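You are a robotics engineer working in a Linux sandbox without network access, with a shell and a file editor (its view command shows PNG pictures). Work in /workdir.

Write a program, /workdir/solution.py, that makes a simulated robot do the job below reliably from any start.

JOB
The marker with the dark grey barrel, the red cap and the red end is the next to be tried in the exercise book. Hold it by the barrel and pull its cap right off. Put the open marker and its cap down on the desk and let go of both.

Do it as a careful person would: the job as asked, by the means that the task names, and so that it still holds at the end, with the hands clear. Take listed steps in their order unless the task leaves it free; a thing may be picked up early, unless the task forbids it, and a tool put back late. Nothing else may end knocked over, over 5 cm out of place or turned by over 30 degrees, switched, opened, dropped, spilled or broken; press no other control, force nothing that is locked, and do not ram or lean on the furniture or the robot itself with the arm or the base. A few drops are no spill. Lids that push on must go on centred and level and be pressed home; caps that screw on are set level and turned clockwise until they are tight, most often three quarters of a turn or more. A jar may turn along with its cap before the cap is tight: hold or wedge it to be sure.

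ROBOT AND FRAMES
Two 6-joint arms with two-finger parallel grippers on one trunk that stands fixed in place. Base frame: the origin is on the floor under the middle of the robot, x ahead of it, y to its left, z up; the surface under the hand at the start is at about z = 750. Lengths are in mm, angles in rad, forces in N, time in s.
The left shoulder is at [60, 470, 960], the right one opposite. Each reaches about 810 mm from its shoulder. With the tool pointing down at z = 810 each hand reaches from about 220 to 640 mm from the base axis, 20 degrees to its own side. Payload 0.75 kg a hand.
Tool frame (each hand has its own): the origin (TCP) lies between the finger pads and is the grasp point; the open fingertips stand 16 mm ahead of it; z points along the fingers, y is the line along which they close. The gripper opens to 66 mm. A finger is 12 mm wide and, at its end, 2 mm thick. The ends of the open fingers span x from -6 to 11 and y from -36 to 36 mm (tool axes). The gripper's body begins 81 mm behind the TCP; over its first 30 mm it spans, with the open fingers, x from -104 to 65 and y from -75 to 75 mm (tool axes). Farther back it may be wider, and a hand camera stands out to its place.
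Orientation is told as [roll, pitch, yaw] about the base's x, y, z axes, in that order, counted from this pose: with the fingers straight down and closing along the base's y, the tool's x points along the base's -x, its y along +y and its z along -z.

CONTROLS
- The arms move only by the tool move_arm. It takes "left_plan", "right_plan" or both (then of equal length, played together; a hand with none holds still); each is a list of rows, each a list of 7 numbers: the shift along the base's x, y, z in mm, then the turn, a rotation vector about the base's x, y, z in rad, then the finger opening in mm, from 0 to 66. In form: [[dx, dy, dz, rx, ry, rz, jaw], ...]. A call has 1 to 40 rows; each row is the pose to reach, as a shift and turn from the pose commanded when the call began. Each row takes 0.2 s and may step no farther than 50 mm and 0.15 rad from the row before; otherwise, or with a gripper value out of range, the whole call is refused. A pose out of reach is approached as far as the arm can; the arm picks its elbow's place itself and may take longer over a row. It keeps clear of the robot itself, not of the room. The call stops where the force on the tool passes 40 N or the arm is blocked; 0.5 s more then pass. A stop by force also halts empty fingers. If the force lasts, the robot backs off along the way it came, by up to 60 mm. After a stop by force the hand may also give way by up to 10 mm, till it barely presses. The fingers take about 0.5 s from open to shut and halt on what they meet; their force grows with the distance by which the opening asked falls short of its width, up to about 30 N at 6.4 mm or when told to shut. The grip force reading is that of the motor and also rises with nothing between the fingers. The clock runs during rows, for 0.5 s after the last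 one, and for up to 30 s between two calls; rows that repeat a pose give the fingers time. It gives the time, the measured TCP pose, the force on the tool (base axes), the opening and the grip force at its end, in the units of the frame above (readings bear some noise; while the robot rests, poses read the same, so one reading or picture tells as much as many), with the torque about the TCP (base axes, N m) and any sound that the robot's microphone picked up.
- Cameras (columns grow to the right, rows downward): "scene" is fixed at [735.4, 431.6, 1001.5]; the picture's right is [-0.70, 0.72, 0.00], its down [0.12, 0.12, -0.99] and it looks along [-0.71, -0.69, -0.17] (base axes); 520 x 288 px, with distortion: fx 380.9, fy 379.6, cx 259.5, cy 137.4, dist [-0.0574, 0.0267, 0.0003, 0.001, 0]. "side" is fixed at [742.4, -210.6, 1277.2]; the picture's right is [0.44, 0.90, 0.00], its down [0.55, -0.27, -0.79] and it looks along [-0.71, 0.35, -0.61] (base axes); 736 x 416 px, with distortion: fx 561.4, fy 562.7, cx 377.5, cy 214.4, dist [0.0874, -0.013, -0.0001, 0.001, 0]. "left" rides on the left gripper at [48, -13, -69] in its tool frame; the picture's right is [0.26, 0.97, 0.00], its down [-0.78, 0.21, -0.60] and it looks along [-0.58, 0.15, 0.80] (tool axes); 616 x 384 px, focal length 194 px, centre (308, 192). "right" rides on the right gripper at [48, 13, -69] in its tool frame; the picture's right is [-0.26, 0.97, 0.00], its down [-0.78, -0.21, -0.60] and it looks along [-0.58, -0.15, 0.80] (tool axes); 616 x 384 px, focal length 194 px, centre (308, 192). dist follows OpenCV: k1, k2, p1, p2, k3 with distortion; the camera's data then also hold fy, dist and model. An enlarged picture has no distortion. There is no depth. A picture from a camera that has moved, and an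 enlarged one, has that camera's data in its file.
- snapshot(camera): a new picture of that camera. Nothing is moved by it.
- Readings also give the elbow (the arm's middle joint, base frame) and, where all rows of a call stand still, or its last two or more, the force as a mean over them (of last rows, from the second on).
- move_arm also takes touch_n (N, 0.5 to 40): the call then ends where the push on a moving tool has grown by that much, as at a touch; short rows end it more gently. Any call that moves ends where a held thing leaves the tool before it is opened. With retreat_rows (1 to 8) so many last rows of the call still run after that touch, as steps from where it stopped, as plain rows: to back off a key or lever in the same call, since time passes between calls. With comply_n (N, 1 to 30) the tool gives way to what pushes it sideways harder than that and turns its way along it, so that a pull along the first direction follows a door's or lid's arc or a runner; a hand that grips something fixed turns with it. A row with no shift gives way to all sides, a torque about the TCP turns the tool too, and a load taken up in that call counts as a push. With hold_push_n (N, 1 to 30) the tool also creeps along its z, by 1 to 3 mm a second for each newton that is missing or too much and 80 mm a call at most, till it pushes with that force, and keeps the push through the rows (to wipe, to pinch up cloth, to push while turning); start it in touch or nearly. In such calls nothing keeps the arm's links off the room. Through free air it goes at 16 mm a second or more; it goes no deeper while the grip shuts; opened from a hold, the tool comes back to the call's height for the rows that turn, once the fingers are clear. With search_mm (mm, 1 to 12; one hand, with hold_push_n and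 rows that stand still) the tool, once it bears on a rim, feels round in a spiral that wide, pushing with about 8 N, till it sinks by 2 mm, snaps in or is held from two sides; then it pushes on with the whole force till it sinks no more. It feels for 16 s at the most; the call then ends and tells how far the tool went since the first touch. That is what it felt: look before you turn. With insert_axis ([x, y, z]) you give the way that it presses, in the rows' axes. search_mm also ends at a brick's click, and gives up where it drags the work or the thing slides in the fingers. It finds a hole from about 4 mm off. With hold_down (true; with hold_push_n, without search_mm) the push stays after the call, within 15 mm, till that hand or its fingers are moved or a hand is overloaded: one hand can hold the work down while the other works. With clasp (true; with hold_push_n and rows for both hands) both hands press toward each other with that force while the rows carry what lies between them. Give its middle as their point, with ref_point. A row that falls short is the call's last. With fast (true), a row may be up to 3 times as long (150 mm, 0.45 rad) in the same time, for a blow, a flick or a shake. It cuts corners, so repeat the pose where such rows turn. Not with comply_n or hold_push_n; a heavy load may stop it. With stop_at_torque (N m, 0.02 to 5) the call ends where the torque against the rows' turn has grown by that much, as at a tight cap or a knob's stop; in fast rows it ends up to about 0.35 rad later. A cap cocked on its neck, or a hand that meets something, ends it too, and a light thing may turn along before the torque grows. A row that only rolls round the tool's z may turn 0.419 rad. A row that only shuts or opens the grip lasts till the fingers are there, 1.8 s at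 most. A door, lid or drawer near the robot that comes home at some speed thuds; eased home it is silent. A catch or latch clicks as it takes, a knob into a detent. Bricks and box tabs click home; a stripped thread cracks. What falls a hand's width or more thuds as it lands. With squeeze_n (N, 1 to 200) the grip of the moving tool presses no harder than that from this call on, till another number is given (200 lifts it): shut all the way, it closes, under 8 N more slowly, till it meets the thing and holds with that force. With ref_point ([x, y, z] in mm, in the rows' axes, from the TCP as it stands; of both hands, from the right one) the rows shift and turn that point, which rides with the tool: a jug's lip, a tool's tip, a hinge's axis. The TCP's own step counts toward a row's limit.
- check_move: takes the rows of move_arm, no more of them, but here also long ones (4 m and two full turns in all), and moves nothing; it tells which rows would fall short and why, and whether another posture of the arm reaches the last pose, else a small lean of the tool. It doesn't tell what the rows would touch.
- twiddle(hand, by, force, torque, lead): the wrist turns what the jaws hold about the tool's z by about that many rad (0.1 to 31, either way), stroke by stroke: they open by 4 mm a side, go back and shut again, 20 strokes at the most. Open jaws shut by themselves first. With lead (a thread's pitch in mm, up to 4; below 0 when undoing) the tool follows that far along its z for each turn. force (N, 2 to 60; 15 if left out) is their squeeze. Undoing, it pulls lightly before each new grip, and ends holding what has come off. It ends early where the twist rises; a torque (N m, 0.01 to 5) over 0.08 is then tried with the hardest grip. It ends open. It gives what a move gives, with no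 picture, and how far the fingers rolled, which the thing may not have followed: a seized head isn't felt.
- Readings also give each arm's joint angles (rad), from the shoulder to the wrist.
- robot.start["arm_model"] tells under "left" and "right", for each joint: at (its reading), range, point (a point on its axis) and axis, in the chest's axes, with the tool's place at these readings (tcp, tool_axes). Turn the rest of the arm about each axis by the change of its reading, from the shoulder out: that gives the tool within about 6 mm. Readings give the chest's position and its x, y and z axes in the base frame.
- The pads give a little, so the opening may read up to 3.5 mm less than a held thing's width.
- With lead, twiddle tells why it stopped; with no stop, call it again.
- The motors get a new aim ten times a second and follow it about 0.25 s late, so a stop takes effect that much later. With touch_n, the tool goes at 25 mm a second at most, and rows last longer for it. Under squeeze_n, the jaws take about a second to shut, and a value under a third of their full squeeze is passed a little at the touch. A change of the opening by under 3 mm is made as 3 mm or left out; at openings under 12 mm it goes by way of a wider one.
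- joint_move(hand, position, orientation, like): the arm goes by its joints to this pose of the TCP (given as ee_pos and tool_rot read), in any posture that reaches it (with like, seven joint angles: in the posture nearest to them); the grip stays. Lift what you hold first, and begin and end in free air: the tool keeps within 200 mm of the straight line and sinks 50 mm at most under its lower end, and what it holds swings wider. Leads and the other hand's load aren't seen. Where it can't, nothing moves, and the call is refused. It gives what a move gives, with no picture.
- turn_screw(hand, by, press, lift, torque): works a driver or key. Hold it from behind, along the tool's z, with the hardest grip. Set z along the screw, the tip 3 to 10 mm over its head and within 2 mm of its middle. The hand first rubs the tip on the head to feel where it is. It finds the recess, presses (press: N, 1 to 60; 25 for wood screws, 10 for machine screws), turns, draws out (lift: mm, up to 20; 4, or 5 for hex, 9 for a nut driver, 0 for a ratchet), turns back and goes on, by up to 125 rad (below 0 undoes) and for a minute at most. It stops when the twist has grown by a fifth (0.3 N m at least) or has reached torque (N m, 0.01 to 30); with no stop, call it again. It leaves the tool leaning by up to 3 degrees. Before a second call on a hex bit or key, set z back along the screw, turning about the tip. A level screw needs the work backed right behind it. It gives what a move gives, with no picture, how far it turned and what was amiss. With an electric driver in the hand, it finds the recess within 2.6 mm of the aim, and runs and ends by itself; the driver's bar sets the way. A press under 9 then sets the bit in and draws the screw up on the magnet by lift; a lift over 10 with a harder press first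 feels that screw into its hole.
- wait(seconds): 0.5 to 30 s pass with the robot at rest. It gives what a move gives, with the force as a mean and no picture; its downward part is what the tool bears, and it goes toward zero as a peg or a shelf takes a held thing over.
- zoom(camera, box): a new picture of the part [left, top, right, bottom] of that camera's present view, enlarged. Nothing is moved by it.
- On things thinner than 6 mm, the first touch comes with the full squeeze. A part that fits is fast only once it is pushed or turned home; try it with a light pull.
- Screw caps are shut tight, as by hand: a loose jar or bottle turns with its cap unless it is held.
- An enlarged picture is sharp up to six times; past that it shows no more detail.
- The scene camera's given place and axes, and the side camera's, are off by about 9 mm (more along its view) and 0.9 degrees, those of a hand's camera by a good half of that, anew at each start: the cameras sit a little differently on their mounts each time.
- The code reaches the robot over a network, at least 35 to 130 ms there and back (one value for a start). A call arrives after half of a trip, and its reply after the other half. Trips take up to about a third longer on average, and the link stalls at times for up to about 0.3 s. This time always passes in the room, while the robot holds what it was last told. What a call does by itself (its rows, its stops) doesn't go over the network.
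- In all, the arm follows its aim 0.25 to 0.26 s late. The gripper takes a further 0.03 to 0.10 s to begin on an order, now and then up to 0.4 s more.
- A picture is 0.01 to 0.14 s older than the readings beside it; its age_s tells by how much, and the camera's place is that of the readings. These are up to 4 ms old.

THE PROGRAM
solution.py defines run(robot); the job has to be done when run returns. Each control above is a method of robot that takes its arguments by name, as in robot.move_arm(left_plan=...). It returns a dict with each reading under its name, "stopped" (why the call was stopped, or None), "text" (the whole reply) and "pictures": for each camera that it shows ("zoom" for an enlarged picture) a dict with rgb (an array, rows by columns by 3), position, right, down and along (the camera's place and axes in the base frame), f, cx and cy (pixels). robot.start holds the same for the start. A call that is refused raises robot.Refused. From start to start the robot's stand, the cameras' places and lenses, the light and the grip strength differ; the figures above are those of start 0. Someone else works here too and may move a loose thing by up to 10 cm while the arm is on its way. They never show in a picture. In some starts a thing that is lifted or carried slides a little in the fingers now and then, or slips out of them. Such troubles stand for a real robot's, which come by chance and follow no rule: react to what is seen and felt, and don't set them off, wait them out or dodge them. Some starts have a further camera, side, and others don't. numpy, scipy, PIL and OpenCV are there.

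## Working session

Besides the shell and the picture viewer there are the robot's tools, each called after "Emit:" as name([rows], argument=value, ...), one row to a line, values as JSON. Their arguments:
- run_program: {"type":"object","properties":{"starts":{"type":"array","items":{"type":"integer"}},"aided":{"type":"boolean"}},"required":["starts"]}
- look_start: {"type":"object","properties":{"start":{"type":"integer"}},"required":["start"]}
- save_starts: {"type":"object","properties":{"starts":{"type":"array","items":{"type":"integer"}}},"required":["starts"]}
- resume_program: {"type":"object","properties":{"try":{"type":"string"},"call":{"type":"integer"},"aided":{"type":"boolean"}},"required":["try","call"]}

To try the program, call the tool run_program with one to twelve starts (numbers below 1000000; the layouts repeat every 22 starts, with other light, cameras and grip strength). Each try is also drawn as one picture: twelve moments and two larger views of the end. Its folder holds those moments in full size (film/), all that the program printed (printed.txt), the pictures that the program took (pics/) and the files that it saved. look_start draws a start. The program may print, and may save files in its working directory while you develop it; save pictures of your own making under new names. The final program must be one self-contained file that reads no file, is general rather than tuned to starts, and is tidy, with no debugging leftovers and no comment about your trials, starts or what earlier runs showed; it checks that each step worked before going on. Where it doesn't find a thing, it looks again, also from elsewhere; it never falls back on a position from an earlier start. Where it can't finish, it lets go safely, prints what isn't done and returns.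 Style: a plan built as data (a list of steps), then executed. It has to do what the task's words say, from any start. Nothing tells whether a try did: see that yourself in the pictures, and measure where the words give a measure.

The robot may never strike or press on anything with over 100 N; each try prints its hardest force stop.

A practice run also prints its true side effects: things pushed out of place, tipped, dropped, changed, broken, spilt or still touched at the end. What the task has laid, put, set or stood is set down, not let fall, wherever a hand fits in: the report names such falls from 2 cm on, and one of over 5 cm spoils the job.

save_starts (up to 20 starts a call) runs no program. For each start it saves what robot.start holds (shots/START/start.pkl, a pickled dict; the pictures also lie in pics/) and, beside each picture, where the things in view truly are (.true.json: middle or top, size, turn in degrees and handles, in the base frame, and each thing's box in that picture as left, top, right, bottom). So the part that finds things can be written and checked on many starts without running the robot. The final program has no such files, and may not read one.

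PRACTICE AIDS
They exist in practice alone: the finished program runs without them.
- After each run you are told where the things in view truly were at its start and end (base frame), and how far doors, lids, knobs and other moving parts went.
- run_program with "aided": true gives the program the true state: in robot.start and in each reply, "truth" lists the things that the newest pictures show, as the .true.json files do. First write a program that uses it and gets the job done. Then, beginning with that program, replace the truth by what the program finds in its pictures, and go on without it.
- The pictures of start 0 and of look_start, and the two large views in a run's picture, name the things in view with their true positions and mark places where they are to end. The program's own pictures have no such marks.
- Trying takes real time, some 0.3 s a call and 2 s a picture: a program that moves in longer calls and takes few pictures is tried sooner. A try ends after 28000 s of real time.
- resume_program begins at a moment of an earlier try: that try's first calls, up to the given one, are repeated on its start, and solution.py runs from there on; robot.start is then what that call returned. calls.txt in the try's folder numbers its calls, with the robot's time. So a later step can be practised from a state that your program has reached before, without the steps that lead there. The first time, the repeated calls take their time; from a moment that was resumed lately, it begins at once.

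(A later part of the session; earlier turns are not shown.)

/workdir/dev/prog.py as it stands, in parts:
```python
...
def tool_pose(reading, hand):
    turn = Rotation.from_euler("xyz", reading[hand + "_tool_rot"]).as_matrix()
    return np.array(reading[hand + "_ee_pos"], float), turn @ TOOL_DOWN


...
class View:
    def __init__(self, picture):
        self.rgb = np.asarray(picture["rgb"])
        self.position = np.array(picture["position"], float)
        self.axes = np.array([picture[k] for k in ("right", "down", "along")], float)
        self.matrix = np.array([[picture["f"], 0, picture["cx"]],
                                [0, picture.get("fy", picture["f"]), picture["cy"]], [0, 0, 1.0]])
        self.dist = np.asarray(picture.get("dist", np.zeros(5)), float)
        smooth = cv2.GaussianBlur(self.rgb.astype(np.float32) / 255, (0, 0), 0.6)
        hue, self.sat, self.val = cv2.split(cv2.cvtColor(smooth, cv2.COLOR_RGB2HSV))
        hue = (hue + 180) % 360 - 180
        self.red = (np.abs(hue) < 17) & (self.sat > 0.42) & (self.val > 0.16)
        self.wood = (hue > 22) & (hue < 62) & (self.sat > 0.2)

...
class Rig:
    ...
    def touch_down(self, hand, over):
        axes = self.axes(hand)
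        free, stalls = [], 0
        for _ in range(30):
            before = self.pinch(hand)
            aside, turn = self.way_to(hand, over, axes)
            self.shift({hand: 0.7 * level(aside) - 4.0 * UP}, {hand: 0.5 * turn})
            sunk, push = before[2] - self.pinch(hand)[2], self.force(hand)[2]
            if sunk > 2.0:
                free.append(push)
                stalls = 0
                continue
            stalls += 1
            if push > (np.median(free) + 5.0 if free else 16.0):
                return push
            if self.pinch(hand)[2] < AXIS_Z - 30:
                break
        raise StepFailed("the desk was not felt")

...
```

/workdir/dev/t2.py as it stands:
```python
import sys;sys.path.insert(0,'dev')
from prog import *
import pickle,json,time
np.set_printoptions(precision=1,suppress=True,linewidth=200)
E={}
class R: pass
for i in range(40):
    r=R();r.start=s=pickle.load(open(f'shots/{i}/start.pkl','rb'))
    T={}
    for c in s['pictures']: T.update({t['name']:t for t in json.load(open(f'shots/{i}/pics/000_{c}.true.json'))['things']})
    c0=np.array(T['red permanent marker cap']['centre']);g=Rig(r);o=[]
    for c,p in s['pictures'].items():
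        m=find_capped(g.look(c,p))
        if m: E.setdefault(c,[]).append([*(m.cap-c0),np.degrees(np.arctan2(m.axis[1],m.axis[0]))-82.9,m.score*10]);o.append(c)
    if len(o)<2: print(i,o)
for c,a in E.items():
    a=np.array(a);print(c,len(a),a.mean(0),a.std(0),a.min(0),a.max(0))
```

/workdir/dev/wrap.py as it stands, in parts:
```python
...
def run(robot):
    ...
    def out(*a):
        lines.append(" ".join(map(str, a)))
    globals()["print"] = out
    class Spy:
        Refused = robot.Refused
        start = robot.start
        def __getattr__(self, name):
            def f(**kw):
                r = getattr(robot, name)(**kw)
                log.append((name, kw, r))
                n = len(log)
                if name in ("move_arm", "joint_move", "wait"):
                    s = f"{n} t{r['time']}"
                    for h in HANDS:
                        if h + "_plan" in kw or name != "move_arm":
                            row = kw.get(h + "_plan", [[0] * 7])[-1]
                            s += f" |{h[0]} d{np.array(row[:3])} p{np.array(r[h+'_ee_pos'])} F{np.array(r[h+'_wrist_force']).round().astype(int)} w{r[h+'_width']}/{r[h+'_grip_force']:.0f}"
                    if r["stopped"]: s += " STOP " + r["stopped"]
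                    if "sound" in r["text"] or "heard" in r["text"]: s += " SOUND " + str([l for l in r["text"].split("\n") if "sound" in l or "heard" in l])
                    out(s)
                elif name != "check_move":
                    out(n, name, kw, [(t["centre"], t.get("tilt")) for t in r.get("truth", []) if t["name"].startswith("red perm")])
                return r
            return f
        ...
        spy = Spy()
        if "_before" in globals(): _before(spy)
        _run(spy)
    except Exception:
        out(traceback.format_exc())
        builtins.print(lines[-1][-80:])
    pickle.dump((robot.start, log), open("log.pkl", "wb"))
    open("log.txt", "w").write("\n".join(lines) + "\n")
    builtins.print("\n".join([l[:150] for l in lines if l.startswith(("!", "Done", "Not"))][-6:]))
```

```bash
cd /workdir; cat > dev/main.py <<'EOF'
"""Uncap the red marker and lay the open marker and its cap on the desk.

One hand takes the barrel and the other the cap. The hands lean apart, so that they keep clear
of each other and each hand's camera looks down between its fingers. Places are measured with
the camera of the hand that goes there, and the height of the desk is felt.
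Lengths are in mm, angles in rad, forces in N.
"""
from dataclasses import dataclass
from itertools import product

import cv2
import numpy as np
from scipy.ndimage import map_coordinates
from scipy.spatial.transform import Rotation

HANDS = ("left", "right")
AHEAD, LEFT, UP = np.eye(3)
STILL = np.zeros(3)
INWARD = {"left": -LEFT, "right": LEFT}
AXIS_Z = 758.0  # height of the axis of a marker that lies on the desk

# Places on the capped marker, along its axis from the middle of the cap.
MOUTH_AT = -21.0
MIDDLE_AT = -50.0
BARREL_GRIP_AT = -76.0
END_AT = -113.0

# The gripper, in tool axes.
TOOL_DOWN = np.diag([-1.0, 1.0, -1.0])
PINCH = np.array([0.0, 0.0, 10.5])  # where the pads meet a marker that lies on the desk
TIP_X, TIP_Z = 6.0, 16.0  # the fingertip's corner that faces the hand's camera
TIP_WEDGES = {"left": ((97, 174), (28, 110)), "right": ((70, 150), (8, 83))}  # its edges in the picture, degrees

LEAN = np.radians(22)
WIDE_JAW, READY_JAW, SHUT_JAW = 66.0, 40.0, 0.0
HELD_WIDTHS = (9.0, 20.0)
HIGH, LOW, LIFT = 110.0, 27.0, 12.0  # heights of the pinch point over the marker's axis
APART = 70.0  # how far the cap is drawn from its seat
PULL_LIMIT = 34.0
LOOKOUTS = ((360.0, 90.0, 190.0), (340.0, 260.0, 190.0), (430.0, 150.0, 230.0))  # x, y to each side, height
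ATTEMPTS = 6


class Trouble(Exception):
    """A step did not have the result that it should."""


# ---------------------------------------------------------------- geometry

def norm(vector):
    return float(np.linalg.norm(vector))


def unit(vector):
    return vector / norm(vector)


def level(vector):
    return np.array([vector[0], vector[1], 0.0])


def turned(vector, angle):
    return Rotation.from_rotvec(angle * UP).apply(vector)


def leaning(facing):
    """Tool axes that close across a level direction, with the fingers down and pointing along it."""
    x = np.cos(LEAN) * facing + np.sin(LEAN) * UP
    z = np.sin(LEAN) * facing - np.cos(LEAN) * UP
    return np.column_stack([x, np.cross(z, x), z])


def tool_pose(reading, hand):
    turn = Rotation.from_euler("xyz", reading[hand + "_tool_rot"]).as_matrix()
    return np.array(reading[hand + "_ee_pos"], float), turn @ TOOL_DOWN


@dataclass
class Marker:
    """How a marker lies: the middle of its cap (or of the cap's seat) and the way from its end to there."""
    cap: np.ndarray
    axis: np.ndarray
    score: float = 1.0

    def at(self, along, across=0.0):
        return self.cap + np.multiply.outer(along, self.axis) + across * np.cross(self.axis, UP)

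    def line(self, first, last, across=0.0):
        return self.at(np.linspace(first, last, 15), across)


# ---------------------------------------------------------------- seeing

@dataclass
class Spot:
    """A red patch of a picture, laid onto a level plane."""
    points: np.ndarray
    centre: np.ndarray
    axis: np.ndarray
    length: float
    width: float
    area: float
    cut_off: bool

    def near_end(self, axis):
        """The middle of the edge that is met first on the way along axis."""
        along = self.points @ axis
        first = np.percentile(along, 1)
        middle = self.points[along < first + 18].mean(axis=0)
        return middle + (first - middle @ axis) * axis


class View:
    """A picture with its camera, sorted by colour into red, desk wood and the rest."""

    def __init__(self, picture):
        self.rgb = np.asarray(picture["rgb"])
        self.position = np.array(picture["position"], float)
        self.axes = np.array([picture[key] for key in ("right", "down", "along")], float)
        self.matrix = np.array([[picture["f"], 0.0, picture["cx"]],
                                [0.0, picture.get("fy", picture["f"]), picture["cy"]],
                                [0.0, 0.0, 1.0]])
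        self.dist = np.asarray(picture.get("dist", np.zeros(5)), float)
        smooth = cv2.GaussianBlur(self.rgb.astype(np.float32) / 255, (0, 0), 0.6)
        hue, saturation, self.value = cv2.split(cv2.cvtColor(smooth, cv2.COLOR_RGB2HSV))
        hue = (hue + 180) % 360 - 180
        self.red = ((np.abs(hue) < 17) & (saturation > 0.42) & (self.value > 0.16)).astype(np.uint8)
        self.wood = ((hue > 20) & (hue < 62) & (saturation > 0.2)).astype(np.uint8)
        self.grey = 1 - self.red - self.wood

    def sample(self, layer, points):
        """The layer's values where the points show; nan for points out of view."""
        local = (points - self.position) @ self.axes.T
        local[:, 2] = np.maximum(local[:, 2], 1e-3)
        pixels = cv2.projectPoints(local, STILL, STILL, self.matrix, self.dist)[0][:, 0]
        pixels = np.clip(pixels, -1e4, 1e4)
        return map_coordinates(layer, pixels.T[::-1], output=float, order=1, cval=np.nan)

    def mean(self, layer, *lines):
        """The layer's mean over lines of points; 0 where most of them are out of view."""
        values = self.sample(layer, np.vstack(lines))
        return 0.0 if np.isnan(values).mean() > 0.5 else float(np.nanmean(values))

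    def red_spots(self, z):
        """The red patches that would lie within the arms' reach, were they at height z."""
        count, labels, stats, _ = cv2.connectedComponentsWithStats(self.red)
        rows, columns = labels.shape
        spots = []
        for label in range(1, count):
            x, y, w, h, size = stats[label]
            if size < 4:
                continue
            pixels = np.argwhere(labels[y:y + h, x:x + w] == label)[:, None, ::-1] + (x, y)
            flat = cv2.undistortPoints(pixels.astype(float), self.matrix, self.dist)[:, 0]
            rays = np.column_stack([flat, np.ones(size)]) @ self.axes
            if rays[:, 2].max() > -0.08:
                continue
            depth = (z - self.position[2]) / rays[:, 2]
            points = self.position + rays * depth[:, None]
            centre = np.average(points, axis=0, weights=depth ** 3)
            if not (120 < centre[0] < 660 and abs(centre[1]) < 500):
                continue
            spread, axes = np.linalg.eigh(np.cov(points[:, :2].T, aweights=depth ** 3))
            width, length = np.sqrt(12 * np.maximum(spread, 0))
            area = np.sum(depth ** 2 / np.linalg.norm(rays, axis=1)) / self.matrix[0, 0] ** 2
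            cut_off = x == 0 or y == 0 or x + w == columns or y + h == rows
            spots.append(Spot(points, centre, level(axes[:, 1]), length, width, area, cut_off))
        return spots


def best_of(found):
    return max(found, key=lambda marker: marker.score, default=None)


def find_capped(view, z=AXIS_Z):
    """A long and a short red patch with a dark grey barrel between them; its length gives its distance."""
    spots = view.red_spots(z)
    caps = [spot for spot in spots if (130 if spot.cut_off else 200) < spot.area < 1300]
    ends = [spot for spot in spots if 25 < spot.area < 300 and not spot.cut_off]
    found = []
    for cap, end in product(caps, ends):
        if end.area > (0.9 if cap.cut_off else 0.65) * cap.area:
            continue
        mark, mark_at = (cap.near_end(unit(cap.centre - end.centre)), MOUTH_AT) if cap.cut_off else (cap.centre, 0.0)
        scale = norm(mark - end.centre) / (mark_at - END_AT)
        if not 0.72 < scale < 1.35:
            continue
        axis = unit(mark - end.centre)
        marker = Marker(view.position + (mark - view.position) / scale - mark_at * axis, axis)
        on_cap = marker.line(-14, 0 if cap.cut_off else 14)
        dark = (view.value < 0.75 * view.mean(view.value, on_cap)).astype(np.uint8)
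        marker.score = min(view.mean(view.red, on_cap), view.mean(view.grey, marker.line(-98, -30)),
                           view.mean(dark, marker.line(-85, -48)) + 0.3)
        if marker.score > 0.7:
            found.append(marker)
    return best_of(found)


def find_barrel(view, z=AXIS_Z):
    """The red end with the grey barrel that runs from it over the desk, whether capped or not."""
    found = []
    for end in view.red_spots(z):
        if end.cut_off or not 60 < end.area < 300:
            continue
        axes = np.array([turned(AHEAD, angle) for angle in np.radians(np.arange(0, 360, 3))])
        trials = [Marker(end.centre - END_AT * axis, axis) for axis in axes]
        scores = np.array([view.mean(view.grey, m.line(-100, -45, -3), m.line(-100, -45, 3))
                           * view.mean(view.wood, m.line(-100, -45, -13), m.line(-100, -45, 13)) for m in trials])
        if scores.max() > 0.5:
            axis = unit(axes[scores > 0.9 * scores.max()].sum(axis=0))
            found.append(Marker(end.centre - END_AT * axis, axis, scores.max()))
    return best_of(found)


def find_cap(view, z=AXIS_Z, towards=LEFT):
    """A red patch of the cap's size, whether on the marker or not."""
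    return best_of(Marker(spot.centre, np.copysign(1, spot.axis @ towards) * spot.axis, spot.area)
                   for spot in view.red_spots(z)
                   if 30 < spot.length < 60 and 9 < spot.width < 27 and not spot.cut_off)


def find_loose_cap(view):
    """The cap with nothing but the desk round it."""
    cap = find_cap(view)
    if cap is None:
        return None
    around = ([cap.line(-36, -29)], [cap.line(29, 36)], [cap.line(-20, 20, -19), cap.line(-20, 20, 19)])
    return cap if min(view.mean(view.wood, *lines) for lines in around) > 0.7 else None


def find_open_marker(view):
    """The barrel on the desk with its grey neck bare."""
    barrel = find_barrel(view)
    if barrel is None:
        return None
    neck = barrel.line(-18, -6)
    return barrel if view.mean(1 - view.red, neck) > 0.8 else None


def bare_share(views, marker):
    """How much of the strip that the job needs, were the marker to lie so, is seen to be bare desk."""
    points = np.vstack([marker.line(END_AT - APART / 2, APART / 2 + 25, across) for across in (-30, -20, 20, 30)])
    points[:, 2] = AXIS_Z - 8
    return float(np.any([view.sample(view.wood, points) > 0.5 for view in views], axis=0).mean())


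def wedge_kernels(first, second, radius=10):
    """Averaging kernels for the inside of a wedge between two angles and for three sectors round it."""
    y, x = np.mgrid[-radius:radius + 1, -radius:radius + 1]
    disc = (np.hypot(x, y) <= radius) / (np.hypot(x, y) + 2)
    angle = (np.degrees(np.arctan2(y, x)) - second) % 360
    gap = 360 - (second - first)
    sectors = ((gap + 6, 354), (8, gap / 3), (gap / 3, 2 * gap / 3), (2 * gap / 3, gap - 8))
    kernels = [disc * ((angle > low) & (angle <= high)) for low, high in sectors]
    return [(kernel / kernel.sum()).astype(np.float32) for kernel in kernels]


class Mount:
    """How far a hand's camera sits off its given place, told by where the fingertips show in its pictures."""

    def __init__(self, hand):
        self.hand = hand
        ticks = np.arange(-26.0, 26.5)
        self.shifts = np.stack(np.meshgrid(ticks, ticks, ticks), axis=-1).reshape(-1, 3)
        self.votes = np.zeros((2, len(self.shifts)))
        self.shift = STILL

    def learn(self, view, reading):
        tcp, axes = tool_pose(reading, self.hand)
        brightness = np.log(view.rgb[..., 0].astype(np.float32) + 12)
        for votes, side, wedge in zip(self.votes, (-1, 1), TIP_WEDGES[self.hand]):
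            inside, *around = [cv2.filter2D(brightness, -1, kernel) for kernel in wedge_kernels(*wedge)]
            corner = np.array([TIP_X, side * reading[self.hand + "_width"] / 2, TIP_Z])
            pixels = (tcp + (corner - self.shifts) @ axes.T - view.position) @ view.axes.T @ view.matrix.T
            contrast = map_coordinates(np.min(around, axis=0) - inside, (pixels[:, 1::-1] / pixels[:, 2:]).T, order=1)
            votes += np.clip(contrast, 0, 1.2)
        total = self.votes.mean(axis=0) + self.votes.min(axis=0)
        self.shift = self.shifts[total >= 0.97 * total.max()].mean(axis=0)


# ---------------------------------------------------------------- moving

class Rig:
    """The arms and cameras. A goal is a place for a hand's pinch point and the tool's axes there."""

    def __init__(self, robot):
        self.robot = robot
        self.now = robot.start
        self.cameras = list(robot.start["pictures"])
        self.jaw = {hand: WIDE_JAW for hand in HANDS}
        self.mounts = {hand: Mount(hand) for hand in HANDS}

    def axes(self, hand):
        return tool_pose(self.now, hand)[1]

    def pinch(self, hand):
        tcp, axes = tool_pose(self.now, hand)
        return tcp + axes @ PINCH

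    def force(self, hand):
        return np.array(self.now[hand + "_wrist_force"], float)

    def holds(self, hand):
        return self.jaw[hand] == SHUT_JAW and HELD_WIDTHS[0] < self.now[hand + "_width"] < HELD_WIDTHS[1]

    def look(self, camera):
        view = View(self.robot.snapshot(camera=camera)["pictures"][camera])
        if camera in HANDS:
            if self.now[camera + "_width"] > 30:
                self.mounts[camera].learn(view, self.now)
            view.position += self.axes(camera) @ self.mounts[camera].shift
        return view

    def way_to(self, hand, point, axes):
        """The shift and the turn from the measured pose to a goal."""
        tcp, present = tool_pose(self.now, hand)
        return point - axes @ PINCH - tcp, Rotation.from_matrix(axes @ present.T).as_rotvec()

    def row(self, hand, shift, turn):
        return [float(value) for value in (*shift, *turn, self.jaw[hand])]

    def can_reach(self, routes):
        plans = {hand + "_plan": [self.row(hand, *self.way_to(hand, *goal)) for goal in goals]
                 for hand, goals in routes.items()}
        return "fall short" not in self.robot.check_move(**plans)["text"]

    def move(self, ways, stride=35.0, rest=0):
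        """Shift and turn the hands together along straight lines."""
        count = max(max(norm(shift) / stride, norm(turn) / 0.13) for shift, turn in ways.values())
        count = int(np.clip(np.ceil(count), 1, 40 - rest))
        parts = [(index + 1) / count for index in range(count)] + [1.0] * rest
        self.now = self.robot.move_arm(**{hand + "_plan": [self.row(hand, part * shift, part * turn) for part in parts]
                                          for hand, (shift, turn) in ways.items()})
        if self.now["stopped"]:
            raise Trouble(self.now["stopped"])

    def shift(self, shifts, **options):
        self.move({hand: (shift, STILL) for hand, shift in shifts.items()}, **options)

    def go(self, goals, within=3.0, stride=35.0):
        """Go to the goals, and make up for what the soft joints fall short."""
        for _ in range(3):
            ways = {hand: self.way_to(hand, *goal) for hand, goal in goals.items()}
            ways = {hand: way for hand, way in ways.items() if norm(way[0]) > within or norm(way[1]) > 0.03}
            if not ways:
                return
            self.move(ways, stride)
        if any(norm(self.pinch(hand) - point) > 25 for hand, (point, _) in goals.items()):
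            raise Trouble("a hand fell short of its goal")

    def rise(self, hands, height):
        """Bring hands that are lower straight up to a height over the marker's axis."""
        self.go({hand: (level(self.pinch(hand)) + (AXIS_Z + height) * UP, self.axes(hand))
                 for hand in hands if self.pinch(hand)[2] < AXIS_Z + height}, within=12, stride=20)

    def set_jaws(self, hands, opening):
        self.jaw.update({hand: opening for hand in hands})
        if hands:
            self.shift({hand: STILL for hand in hands}, rest=2)

    def touch_down(self, goals):
        """Sink over the goals in short steps till each hand stalls on the desk, then take the push off."""
        sinking = dict(goals)
        free_pushes = {hand: [] for hand in goals}
        for _ in range(60):
            before = {hand: self.pinch(hand)[2] for hand in sinking}
            ways = {hand: self.way_to(hand, *goal) for hand, goal in sinking.items()}
            self.move({hand: (0.7 * level(shift) - 4 * UP, 0.5 * turn) for hand, (shift, turn) in ways.items()})
            for hand, height in before.items():
                sunk, push = height - self.pinch(hand)[2], self.force(hand)[2]
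                if sunk > 2.0:
                    free_pushes[hand].append(push)
                elif sunk < 1.3 and push > np.median(free_pushes[hand] or [7.0]) + 4.5:
                    del sinking[hand]
            if not sinking:
                self.shift({hand: 5 * UP for hand in goals})
                return
            if min(before.values()) < AXIS_Z - 35:
                break
        raise Trouble("the desk was not felt")

    def let_go(self):
        """Set down whatever is held, open the fingers and raise both hands."""
        holding = [hand for hand in HANDS if self.holds(hand)]
        self.set_jaws([hand for hand in HANDS if hand not in holding and self.jaw[hand] == SHUT_JAW], READY_JAW)
        if holding:
            self.touch_down({hand: (self.pinch(hand), self.axes(hand)) for hand in holding})
            self.set_jaws(holding, READY_JAW)
        self.rise(HANDS, HIGH + 15)


# ---------------------------------------------------------------- steps

class Job:
    def __init__(self, robot):
        self.rig = Rig(robot)
        self.views = []
        self.marker = None
        self.holder = self.puller = None
        self.grips = {}
        self.pulled = False


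def look_round(job):
    """Yield the views of all cameras from where the hands are, then from one lookout after another."""
    rig = job.rig
    for lookout in (None, *LOOKOUTS):
        if lookout:
            x, y, height = lookout
            rig.jaw.update({hand: WIDE_JAW for hand in HANDS})
            rig.go({hand: (x * AHEAD - y * inward + (AXIS_Z + height) * UP, leaning(inward))
                    for hand, inward in INWARD.items()}, within=20)
        job.views = [rig.look(camera) for camera in rig.cameras]
        yield job.views


def find_marker(job):
    """Take the place that most cameras agree on."""
    for views in look_round(job):
        found = [marker for marker in map(find_capped, views) if marker]
        if found:
            group = max(([m for m in found if norm(m.cap - first.cap) < 70 and m.axis @ first.axis > 0.8]
                         for first in found), key=len)
            cap = level(np.median([m.cap for m in group], axis=0)) + AXIS_Z * UP
            job.marker = Marker(cap, unit(np.median([m.axis for m in group], axis=0)))
            return
    raise Trouble("the capped marker is not in sight")


def hover(job):
    """Bring both hands over the marker and see that it still lies there."""
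    rig = job.rig
    for _ in range(4):
        marker = job.marker
        job.holder, job.puller = ("right", "left") if marker.axis @ LEFT > 0 else ("left", "right")
        inward = INWARD[job.holder]
        facing = marker.axis if marker.axis @ inward > 0.97 else inward
        over = marker.at(MIDDLE_AT) + HIGH * UP
        over[0] = np.clip(over[0], 270, 480)
        rig.go({job.holder: (over - 30 * facing, leaning(facing)),
                job.puller: (over + 115 * facing, leaning(-facing))}, within=10)
        views = [rig.look(job.holder), rig.look(job.puller)]
        job.views += views
        seen = find_capped(views[0]) or find_capped(views[1])
        if seen is None:
            find_marker(job)
            continue
        job.marker = seen
        if norm(level(seen.cap - marker.cap)) < 35 and seen.axis @ inward > -0.2:
            return
    raise Trouble("the marker is not seen from close by")


def grasp(rig, hand, marker, along, turn, locate, leeway):
    """Come down over a place on the marker, checking by sight on the way, and shut the fingers on it.

    The hand faces the way of the marker's axis, turned by turn. Returns how the marker lay.
    """
    def look_again(known):
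        seen = locate(rig.look(hand), known)
        if seen is None or norm(level(seen.at(along) - known.at(along))) > 45 or seen.axis @ known.axis < 0.9:
            raise Trouble("the marker is no longer where it was")
        return seen

    def goal(height):
        return marker.at(along) + height * UP, leaning(turned(marker.axis, turn))

    marker = look_again(marker)
    rig.jaw[hand] = READY_JAW
    for _ in range(3):
        rig.go({hand: goal(LOW)})
        marker = look_again(marker)
        shift, twist = rig.way_to(hand, *goal(LOW))
        if norm(level(shift)) > 6 or abs(twist[2]) > 0.07:
            continue
        rig.touch_down({hand: goal(0)})
        miss = look_again(marker).at(along) - rig.pinch(hand)
        if abs(miss @ marker.axis) < leeway and abs(miss @ np.cross(marker.axis, UP)) < 9:
            rig.set_jaws([hand], SHUT_JAW)
            check_holding(rig, [hand])
            return marker
        rig.rise([hand], LOW + 10)
    raise Trouble("the fingers did not get round the marker")


def locate_barrel(view, known):
    return find_capped(view, known.cap[2]) or find_barrel(view, known.cap[2])


def locate_cap(view, known):
    return find_cap(view, AXIS_Z, known.axis)


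def check_holding(rig, hands):
    for hand in hands:
        if not rig.holds(hand):
            raise Trouble(f"the {hand} hand does not hold its part")


def suits_both_hands(job):
    """Whether both hands reach their grips, with some play, and can draw apart from there."""
    marker = job.marker
    routes = {}
    for hand, along, facing in ((job.holder, BARREL_GRIP_AT, marker.axis), (job.puller, 0.0, -marker.axis)):
        grip = marker.at(along)
        routes[hand] = [(grip - 8 * AHEAD, leaning(turned(facing, play))) for play in (-0.08, 0.08)]
        routes[hand].append((grip - APART / 2 * facing + 35 * AHEAD, leaning(facing)))
    return abs(marker.axis @ LEFT) > 0.8 and job.rig.can_reach(routes)


def find_bare_place(job):
    """The middle of a bare strip of desk in front of the robot, near the marker."""
    places = [np.array([x, y, AXIS_Z]) for x, y in product(range(315, 400, 20), range(-60, 61, 30))]
    return max(places, key=lambda place: bare_share(job.views, Marker(place - MIDDLE_AT * LEFT, LEFT))
               - norm(place - job.marker.at(MIDDLE_AT)) / 2000)


def carry_marker(job, place):
    """Pick the capped marker up with one hand and lay it across the robot's front."""
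    rig, marker = job.rig, job.marker
    middle = marker.at(MIDDLE_AT)
    choices = [(hand, flip + skew, skew) for hand, flip, skew in product(HANDS, (0, np.pi), (0, -0.3, 0.3, -0.6, 0.6))]
    choices.sort(key=lambda choice: (abs(choice[2]), -turned(marker.axis, choice[1]) @ INWARD[choice[0]]))
    parked = None
    for hand, turn, _ in choices:
        other = "left" if hand == "right" else "right"
        if other != parked:
            parked = other
            rig.go({h: (np.array([350.0, middle[1], AXIS_Z + HIGH + 30]) - (300 if h == other else 40) * INWARD[h],
                        leaning(INWARD[h])) for h in HANDS}, within=20)
        axes = leaning(turned(marker.axis, turn))
        if rig.can_reach({hand: [(middle + HIGH * UP, axes), (middle - 8 * AHEAD, axes)]}):
            break
    else:
        raise Trouble("the marker lies out of reach")
    rig.go({hand: (middle + HIGH * UP, axes)}, within=10)
    grasp(rig, hand, marker, MIDDLE_AT, turn, locate_barrel, leeway=15)
    carried = rig.pinch(hand)[2] + 22
    rig.go({hand: (level(rig.pinch(hand)) + carried * UP, rig.axes(hand))}, within=6, stride=10)
    rig.go({hand: (level(place) + carried * UP, leaning(INWARD[hand]))}, within=8, stride=20)
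    check_holding(rig, [hand])
    rig.let_go()


def arrange(job):
    """Leave the marker where it is if that is a fit place for the job; else lay it in one."""
    if suits_both_hands(job) and bare_share(job.views, job.marker) > 0.8:
        return
    carry_marker(job, find_bare_place(job))
    find_marker(job)
    hover(job)
    if not suits_both_hands(job):
        raise Trouble("the marker does not lie where both hands reach it")


def grip_barrel(job):
    job.marker = grasp(job.rig, job.holder, job.marker, BARREL_GRIP_AT, 0.0, locate_barrel, leeway=12)


def grip_cap(job):
    grasp(job.rig, job.puller, job.marker, 0.0, np.pi, locate_cap, leeway=8)
    check_holding(job.rig, HANDS)
    job.grips = {hand: (job.rig.pinch(hand), job.rig.axes(hand)) for hand in HANDS}


def height_to_go(job, hand):
    return job.grips[hand][0][2] + LIFT - job.rig.pinch(hand)[2]


def lift(job):
    """Raise the marker just clear of the desk with both hands."""
    for _ in range(6):
        if max(height_to_go(job, hand) for hand in HANDS) < 4:
            break
        job.rig.shift({hand: max(height_to_go(job, hand), 0) * UP for hand in HANDS}, stride=8)
    check_holding(job.rig, HANDS)


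def pull_cap(job):
    """Draw the hands apart along the marker.

    Till the cap gives, both hands also drift away from the robot. The friction of the joints then
    works with the pull instead of against it, which keeps the arms well under their force limit.
    """
    rig = job.rig
    span = job.grips[job.puller][0] - job.grips[job.holder][0]
    outward = {job.puller: job.marker.axis, job.holder: -job.marker.axis}
    drift = np.cross(job.marker.axis, UP)
    drift *= np.sign(drift @ AHEAD)

    def gained():
        return (rig.pinch(job.puller) - rig.pinch(job.holder) - span) @ job.marker.axis

    job.pulled = True
    drawn = 0.0
    for _ in range(20):
        step = 2.0 if max(norm(rig.force(hand)) for hand in HANDS) < PULL_LIMIT else 0.0
        rig.shift({hand: step * outward[hand] + 3 * drift + 0.3 * height_to_go(job, hand) * UP for hand in HANDS})
        drawn += step
        check_holding(rig, HANDS)
        if gained() > 35:
            break
    else:
        rig.shift({hand: (gained() / 2 - drawn) * outward[hand] for hand in HANDS}, stride=5)
        raise Trouble("the cap did not give")
    rig.shift({hand: (APART - gained()) / 2 * outward[hand] for hand in HANDS}, stride=5)
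    check_holding(rig, HANDS)
    view = rig.look(job.puller)
    cap = find_cap(view, rig.pinch(job.puller)[2], job.marker.axis)
    if cap is None or view.mean(view.grey, cap.line(-36, -27)) > 0.5 > view.mean(view.grey, cap.line(-36, -27, 14)):
        raise Trouble("the cap is not seen clear of the marker")


def put_down(job):
    """Set both parts on the desk, either side of where they were taken, and open the fingers."""
    rig = job.rig
    outward = {job.puller: job.marker.axis, job.holder: -job.marker.axis}
    goals = {hand: (point + APART / 2 * outward[hand] + LIFT * UP, axes) for hand, (point, axes) in job.grips.items()}
    rig.go(goals, within=8, stride=10)
    check_holding(rig, HANDS)
    rig.touch_down(goals)
    rig.set_jaws(HANDS, READY_JAW)


def withdraw(job):
    job.rig.rise(HANDS, HIGH + 15)


def parts_lie_apart(job):
    """Whether the open marker and its cap are both seen lying on the desk."""
    marker_seen = cap_seen = False
    for views in look_round(job):
        if any(map(find_capped, views)):
            return False
        marker_seen = marker_seen or any(map(find_open_marker, views))
        cap_seen = cap_seen or any(map(find_loose_cap, views))
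        if marker_seen and cap_seen:
            return True
    return False


def inspect(job):
    if not parts_lie_apart(job):
        raise Trouble("the open marker and its cap are not both seen on the desk")


PLAN = [
    ("find the marker", find_marker),
    ("bring the hands over it", hover),
    ("see that both hands can work on it", arrange),
    ("grip the barrel", grip_barrel),
    ("grip the cap", grip_cap),
    ("lift the marker", lift),
    ("pull the cap off", pull_cap),
    ("put both parts down", put_down),
    ("raise the hands", withdraw),
    ("see that both parts lie on the desk", inspect),
]


def execute(job):
    """Run the plan; return the names of the steps that are not done."""
    for index, (name, step) in enumerate(PLAN):
        try:
            step(job)
        except (Trouble, job.rig.robot.Refused) as trouble:
            print(f"Could not {name}: {trouble}.")
            return [name for name, _ in PLAN[index:]]
    return []


def recover(job):
    """Let go safely; return whether the job is done all the same."""
    for _ in range(2):
        try:
            job.rig.let_go()
            return job.pulled and parts_lie_apart(job)
        except (Trouble, job.rig.robot.Refused) as trouble:
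            print(f"Could not let go and look: {trouble}.")
    return False


def run(robot):
    job = Job(robot)
    for _ in range(ATTEMPTS):
        undone = execute(job)
        if not undone or recover(job):
            print("Done: the open marker and its cap lie on the desk.")
            return
    print("Not done: " + "; ".join(undone) + ".")
EOF
python3 - <<'EOF'
s=open('/workdir/dev/wrap.py').read()
s=s.replace('''("!", "Done", "Not")''','''("!", "Done", "Not", "Could")''')
s=s.replace('''    class Spy:''','''    def tagged(name, fn):
        def g(job):
            out("##", name)
            return fn(job)
        return g
    PLAN[:] = [(n, tagged(n, f)) for n, f in PLAN]
    class Spy:''')
open('/workdir/dev/wrap.py','w').write(s)
EOF
cat > dev/t4.py <<'EOF'
import sys;sys.path.insert(0,'dev')
from main import *
import pickle,glob,time
np.set_printoptions(precision=1,suppress=True,linewidth=200)
# replay logged pictures through all finders
for d in sorted(glob.glob('runs/007_start*')):
    s,L=pickle.load(open(d+'/log.pkl','rb'))
    class R:
        start=s
        def snapshot(self,camera): return cur
    rig=Rig(R());o=[]
    for n,kw,r in L:
        if n=='move_arm': rig.now=r
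        if n=='snapshot':
            cur=r;c=kw['camera'];v=rig.look(c)
            o.append(c[0]+'%d:'%(rig.pinch(c)[2]-758)+''.join(k for k,f in zip('MbcLO',(find_capped,find_barrel,find_cap,find_loose_cap,find_open_marker)) if f(v)))
    print(d[-1],' '.join(o))
EOF
time python3 dev/t4.py; sed -i 's/from prog import/from main import/; s/g.look(c,p)/View(p)/' dev/t2.py; python3 dev/t2.py
```

```text
0 l111:c r104:Mbc r15:Mb r13:Mb r-4:Mb l108:c l22:c l-1:c r-1:Mb l2:c r-3:bO l5:c r61:bO l73:cL
2 l110:c r105:Mbc r27:Mb r0:b l107:c l23:c l22:c l1:c r9:bO l12:c r6:bO l13:c r75:bO l86:cL
3 l104:c r107:Mbc r22:Mb r-1:b l101:c l23:c l20:c l0:c r7:bO l8:c r5:bO l8:c r74:bO l75:cL
4 l105:c r110:Mbc r28:Mb r0:b l106:c l24:c l0:c r10:bO l9:bcO r8:bO l12:c r80:bO l80:cL
5 l103:c r110:Mbc r27:Mb r0:b l104:c l23:c l23:c l1:c r9:bO l11:c r5:bO l15:c r73:bO l83:cL
6 l110:c r110:Mbc r19:Mb r-3:Mb l107:c l22:c l24:c l-5:c r4:MbO l3:c r0:bO l4:c r67:bO l74:cL
7 l104:c r110:Mbc r25:Mb r0:Mb l105:c l23:c l19:c l0:c r8:M l9:c r9:bO l11:c r75:bO l79:cL
8 l111:c r111:Mbc r15:Mb r15:Mb r-7:b l108:c l22:c l24:c l-6:c r1: l1:c r0: l4:c r66:bO l72:cL
scene 36 [-0.5 -2.3  1.8  0.7 10. ] [17.3 10.5 10.   1.7  0.2] [-26.8 -27.6 -20.2  -3.3   8.7] [37.6 19.2 21.9  4.2 10. ]
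right 27 [-1.7 -2.5 -2.1  0.3 10. ] [15.6  7.9 10.4  3.   0. ] [-27.3 -18.8 -21.1  -5.   10. ] [32.5 11.  19.3  5.5 10. ]
left 22 [ 2.6 -2.6 -0.8  0.2 10. ] [8.4 9.6 9.9 3.1 0. ] [-17.4 -19.2 -25.8  -5.5  10. ] [19.  13.7 15.7  4.5 10. ]
side 39 [-2.4  0.1  0.3  0.1 10. ] [7.  6.3 7.2 0.5 0. ] [-17.7 -19.8 -13.1  -0.9  10. ] [15.2  9.7 20.   1.4 10. ]
real	0m9.894s
user	0m18.543s
sys	0m0.270s
```

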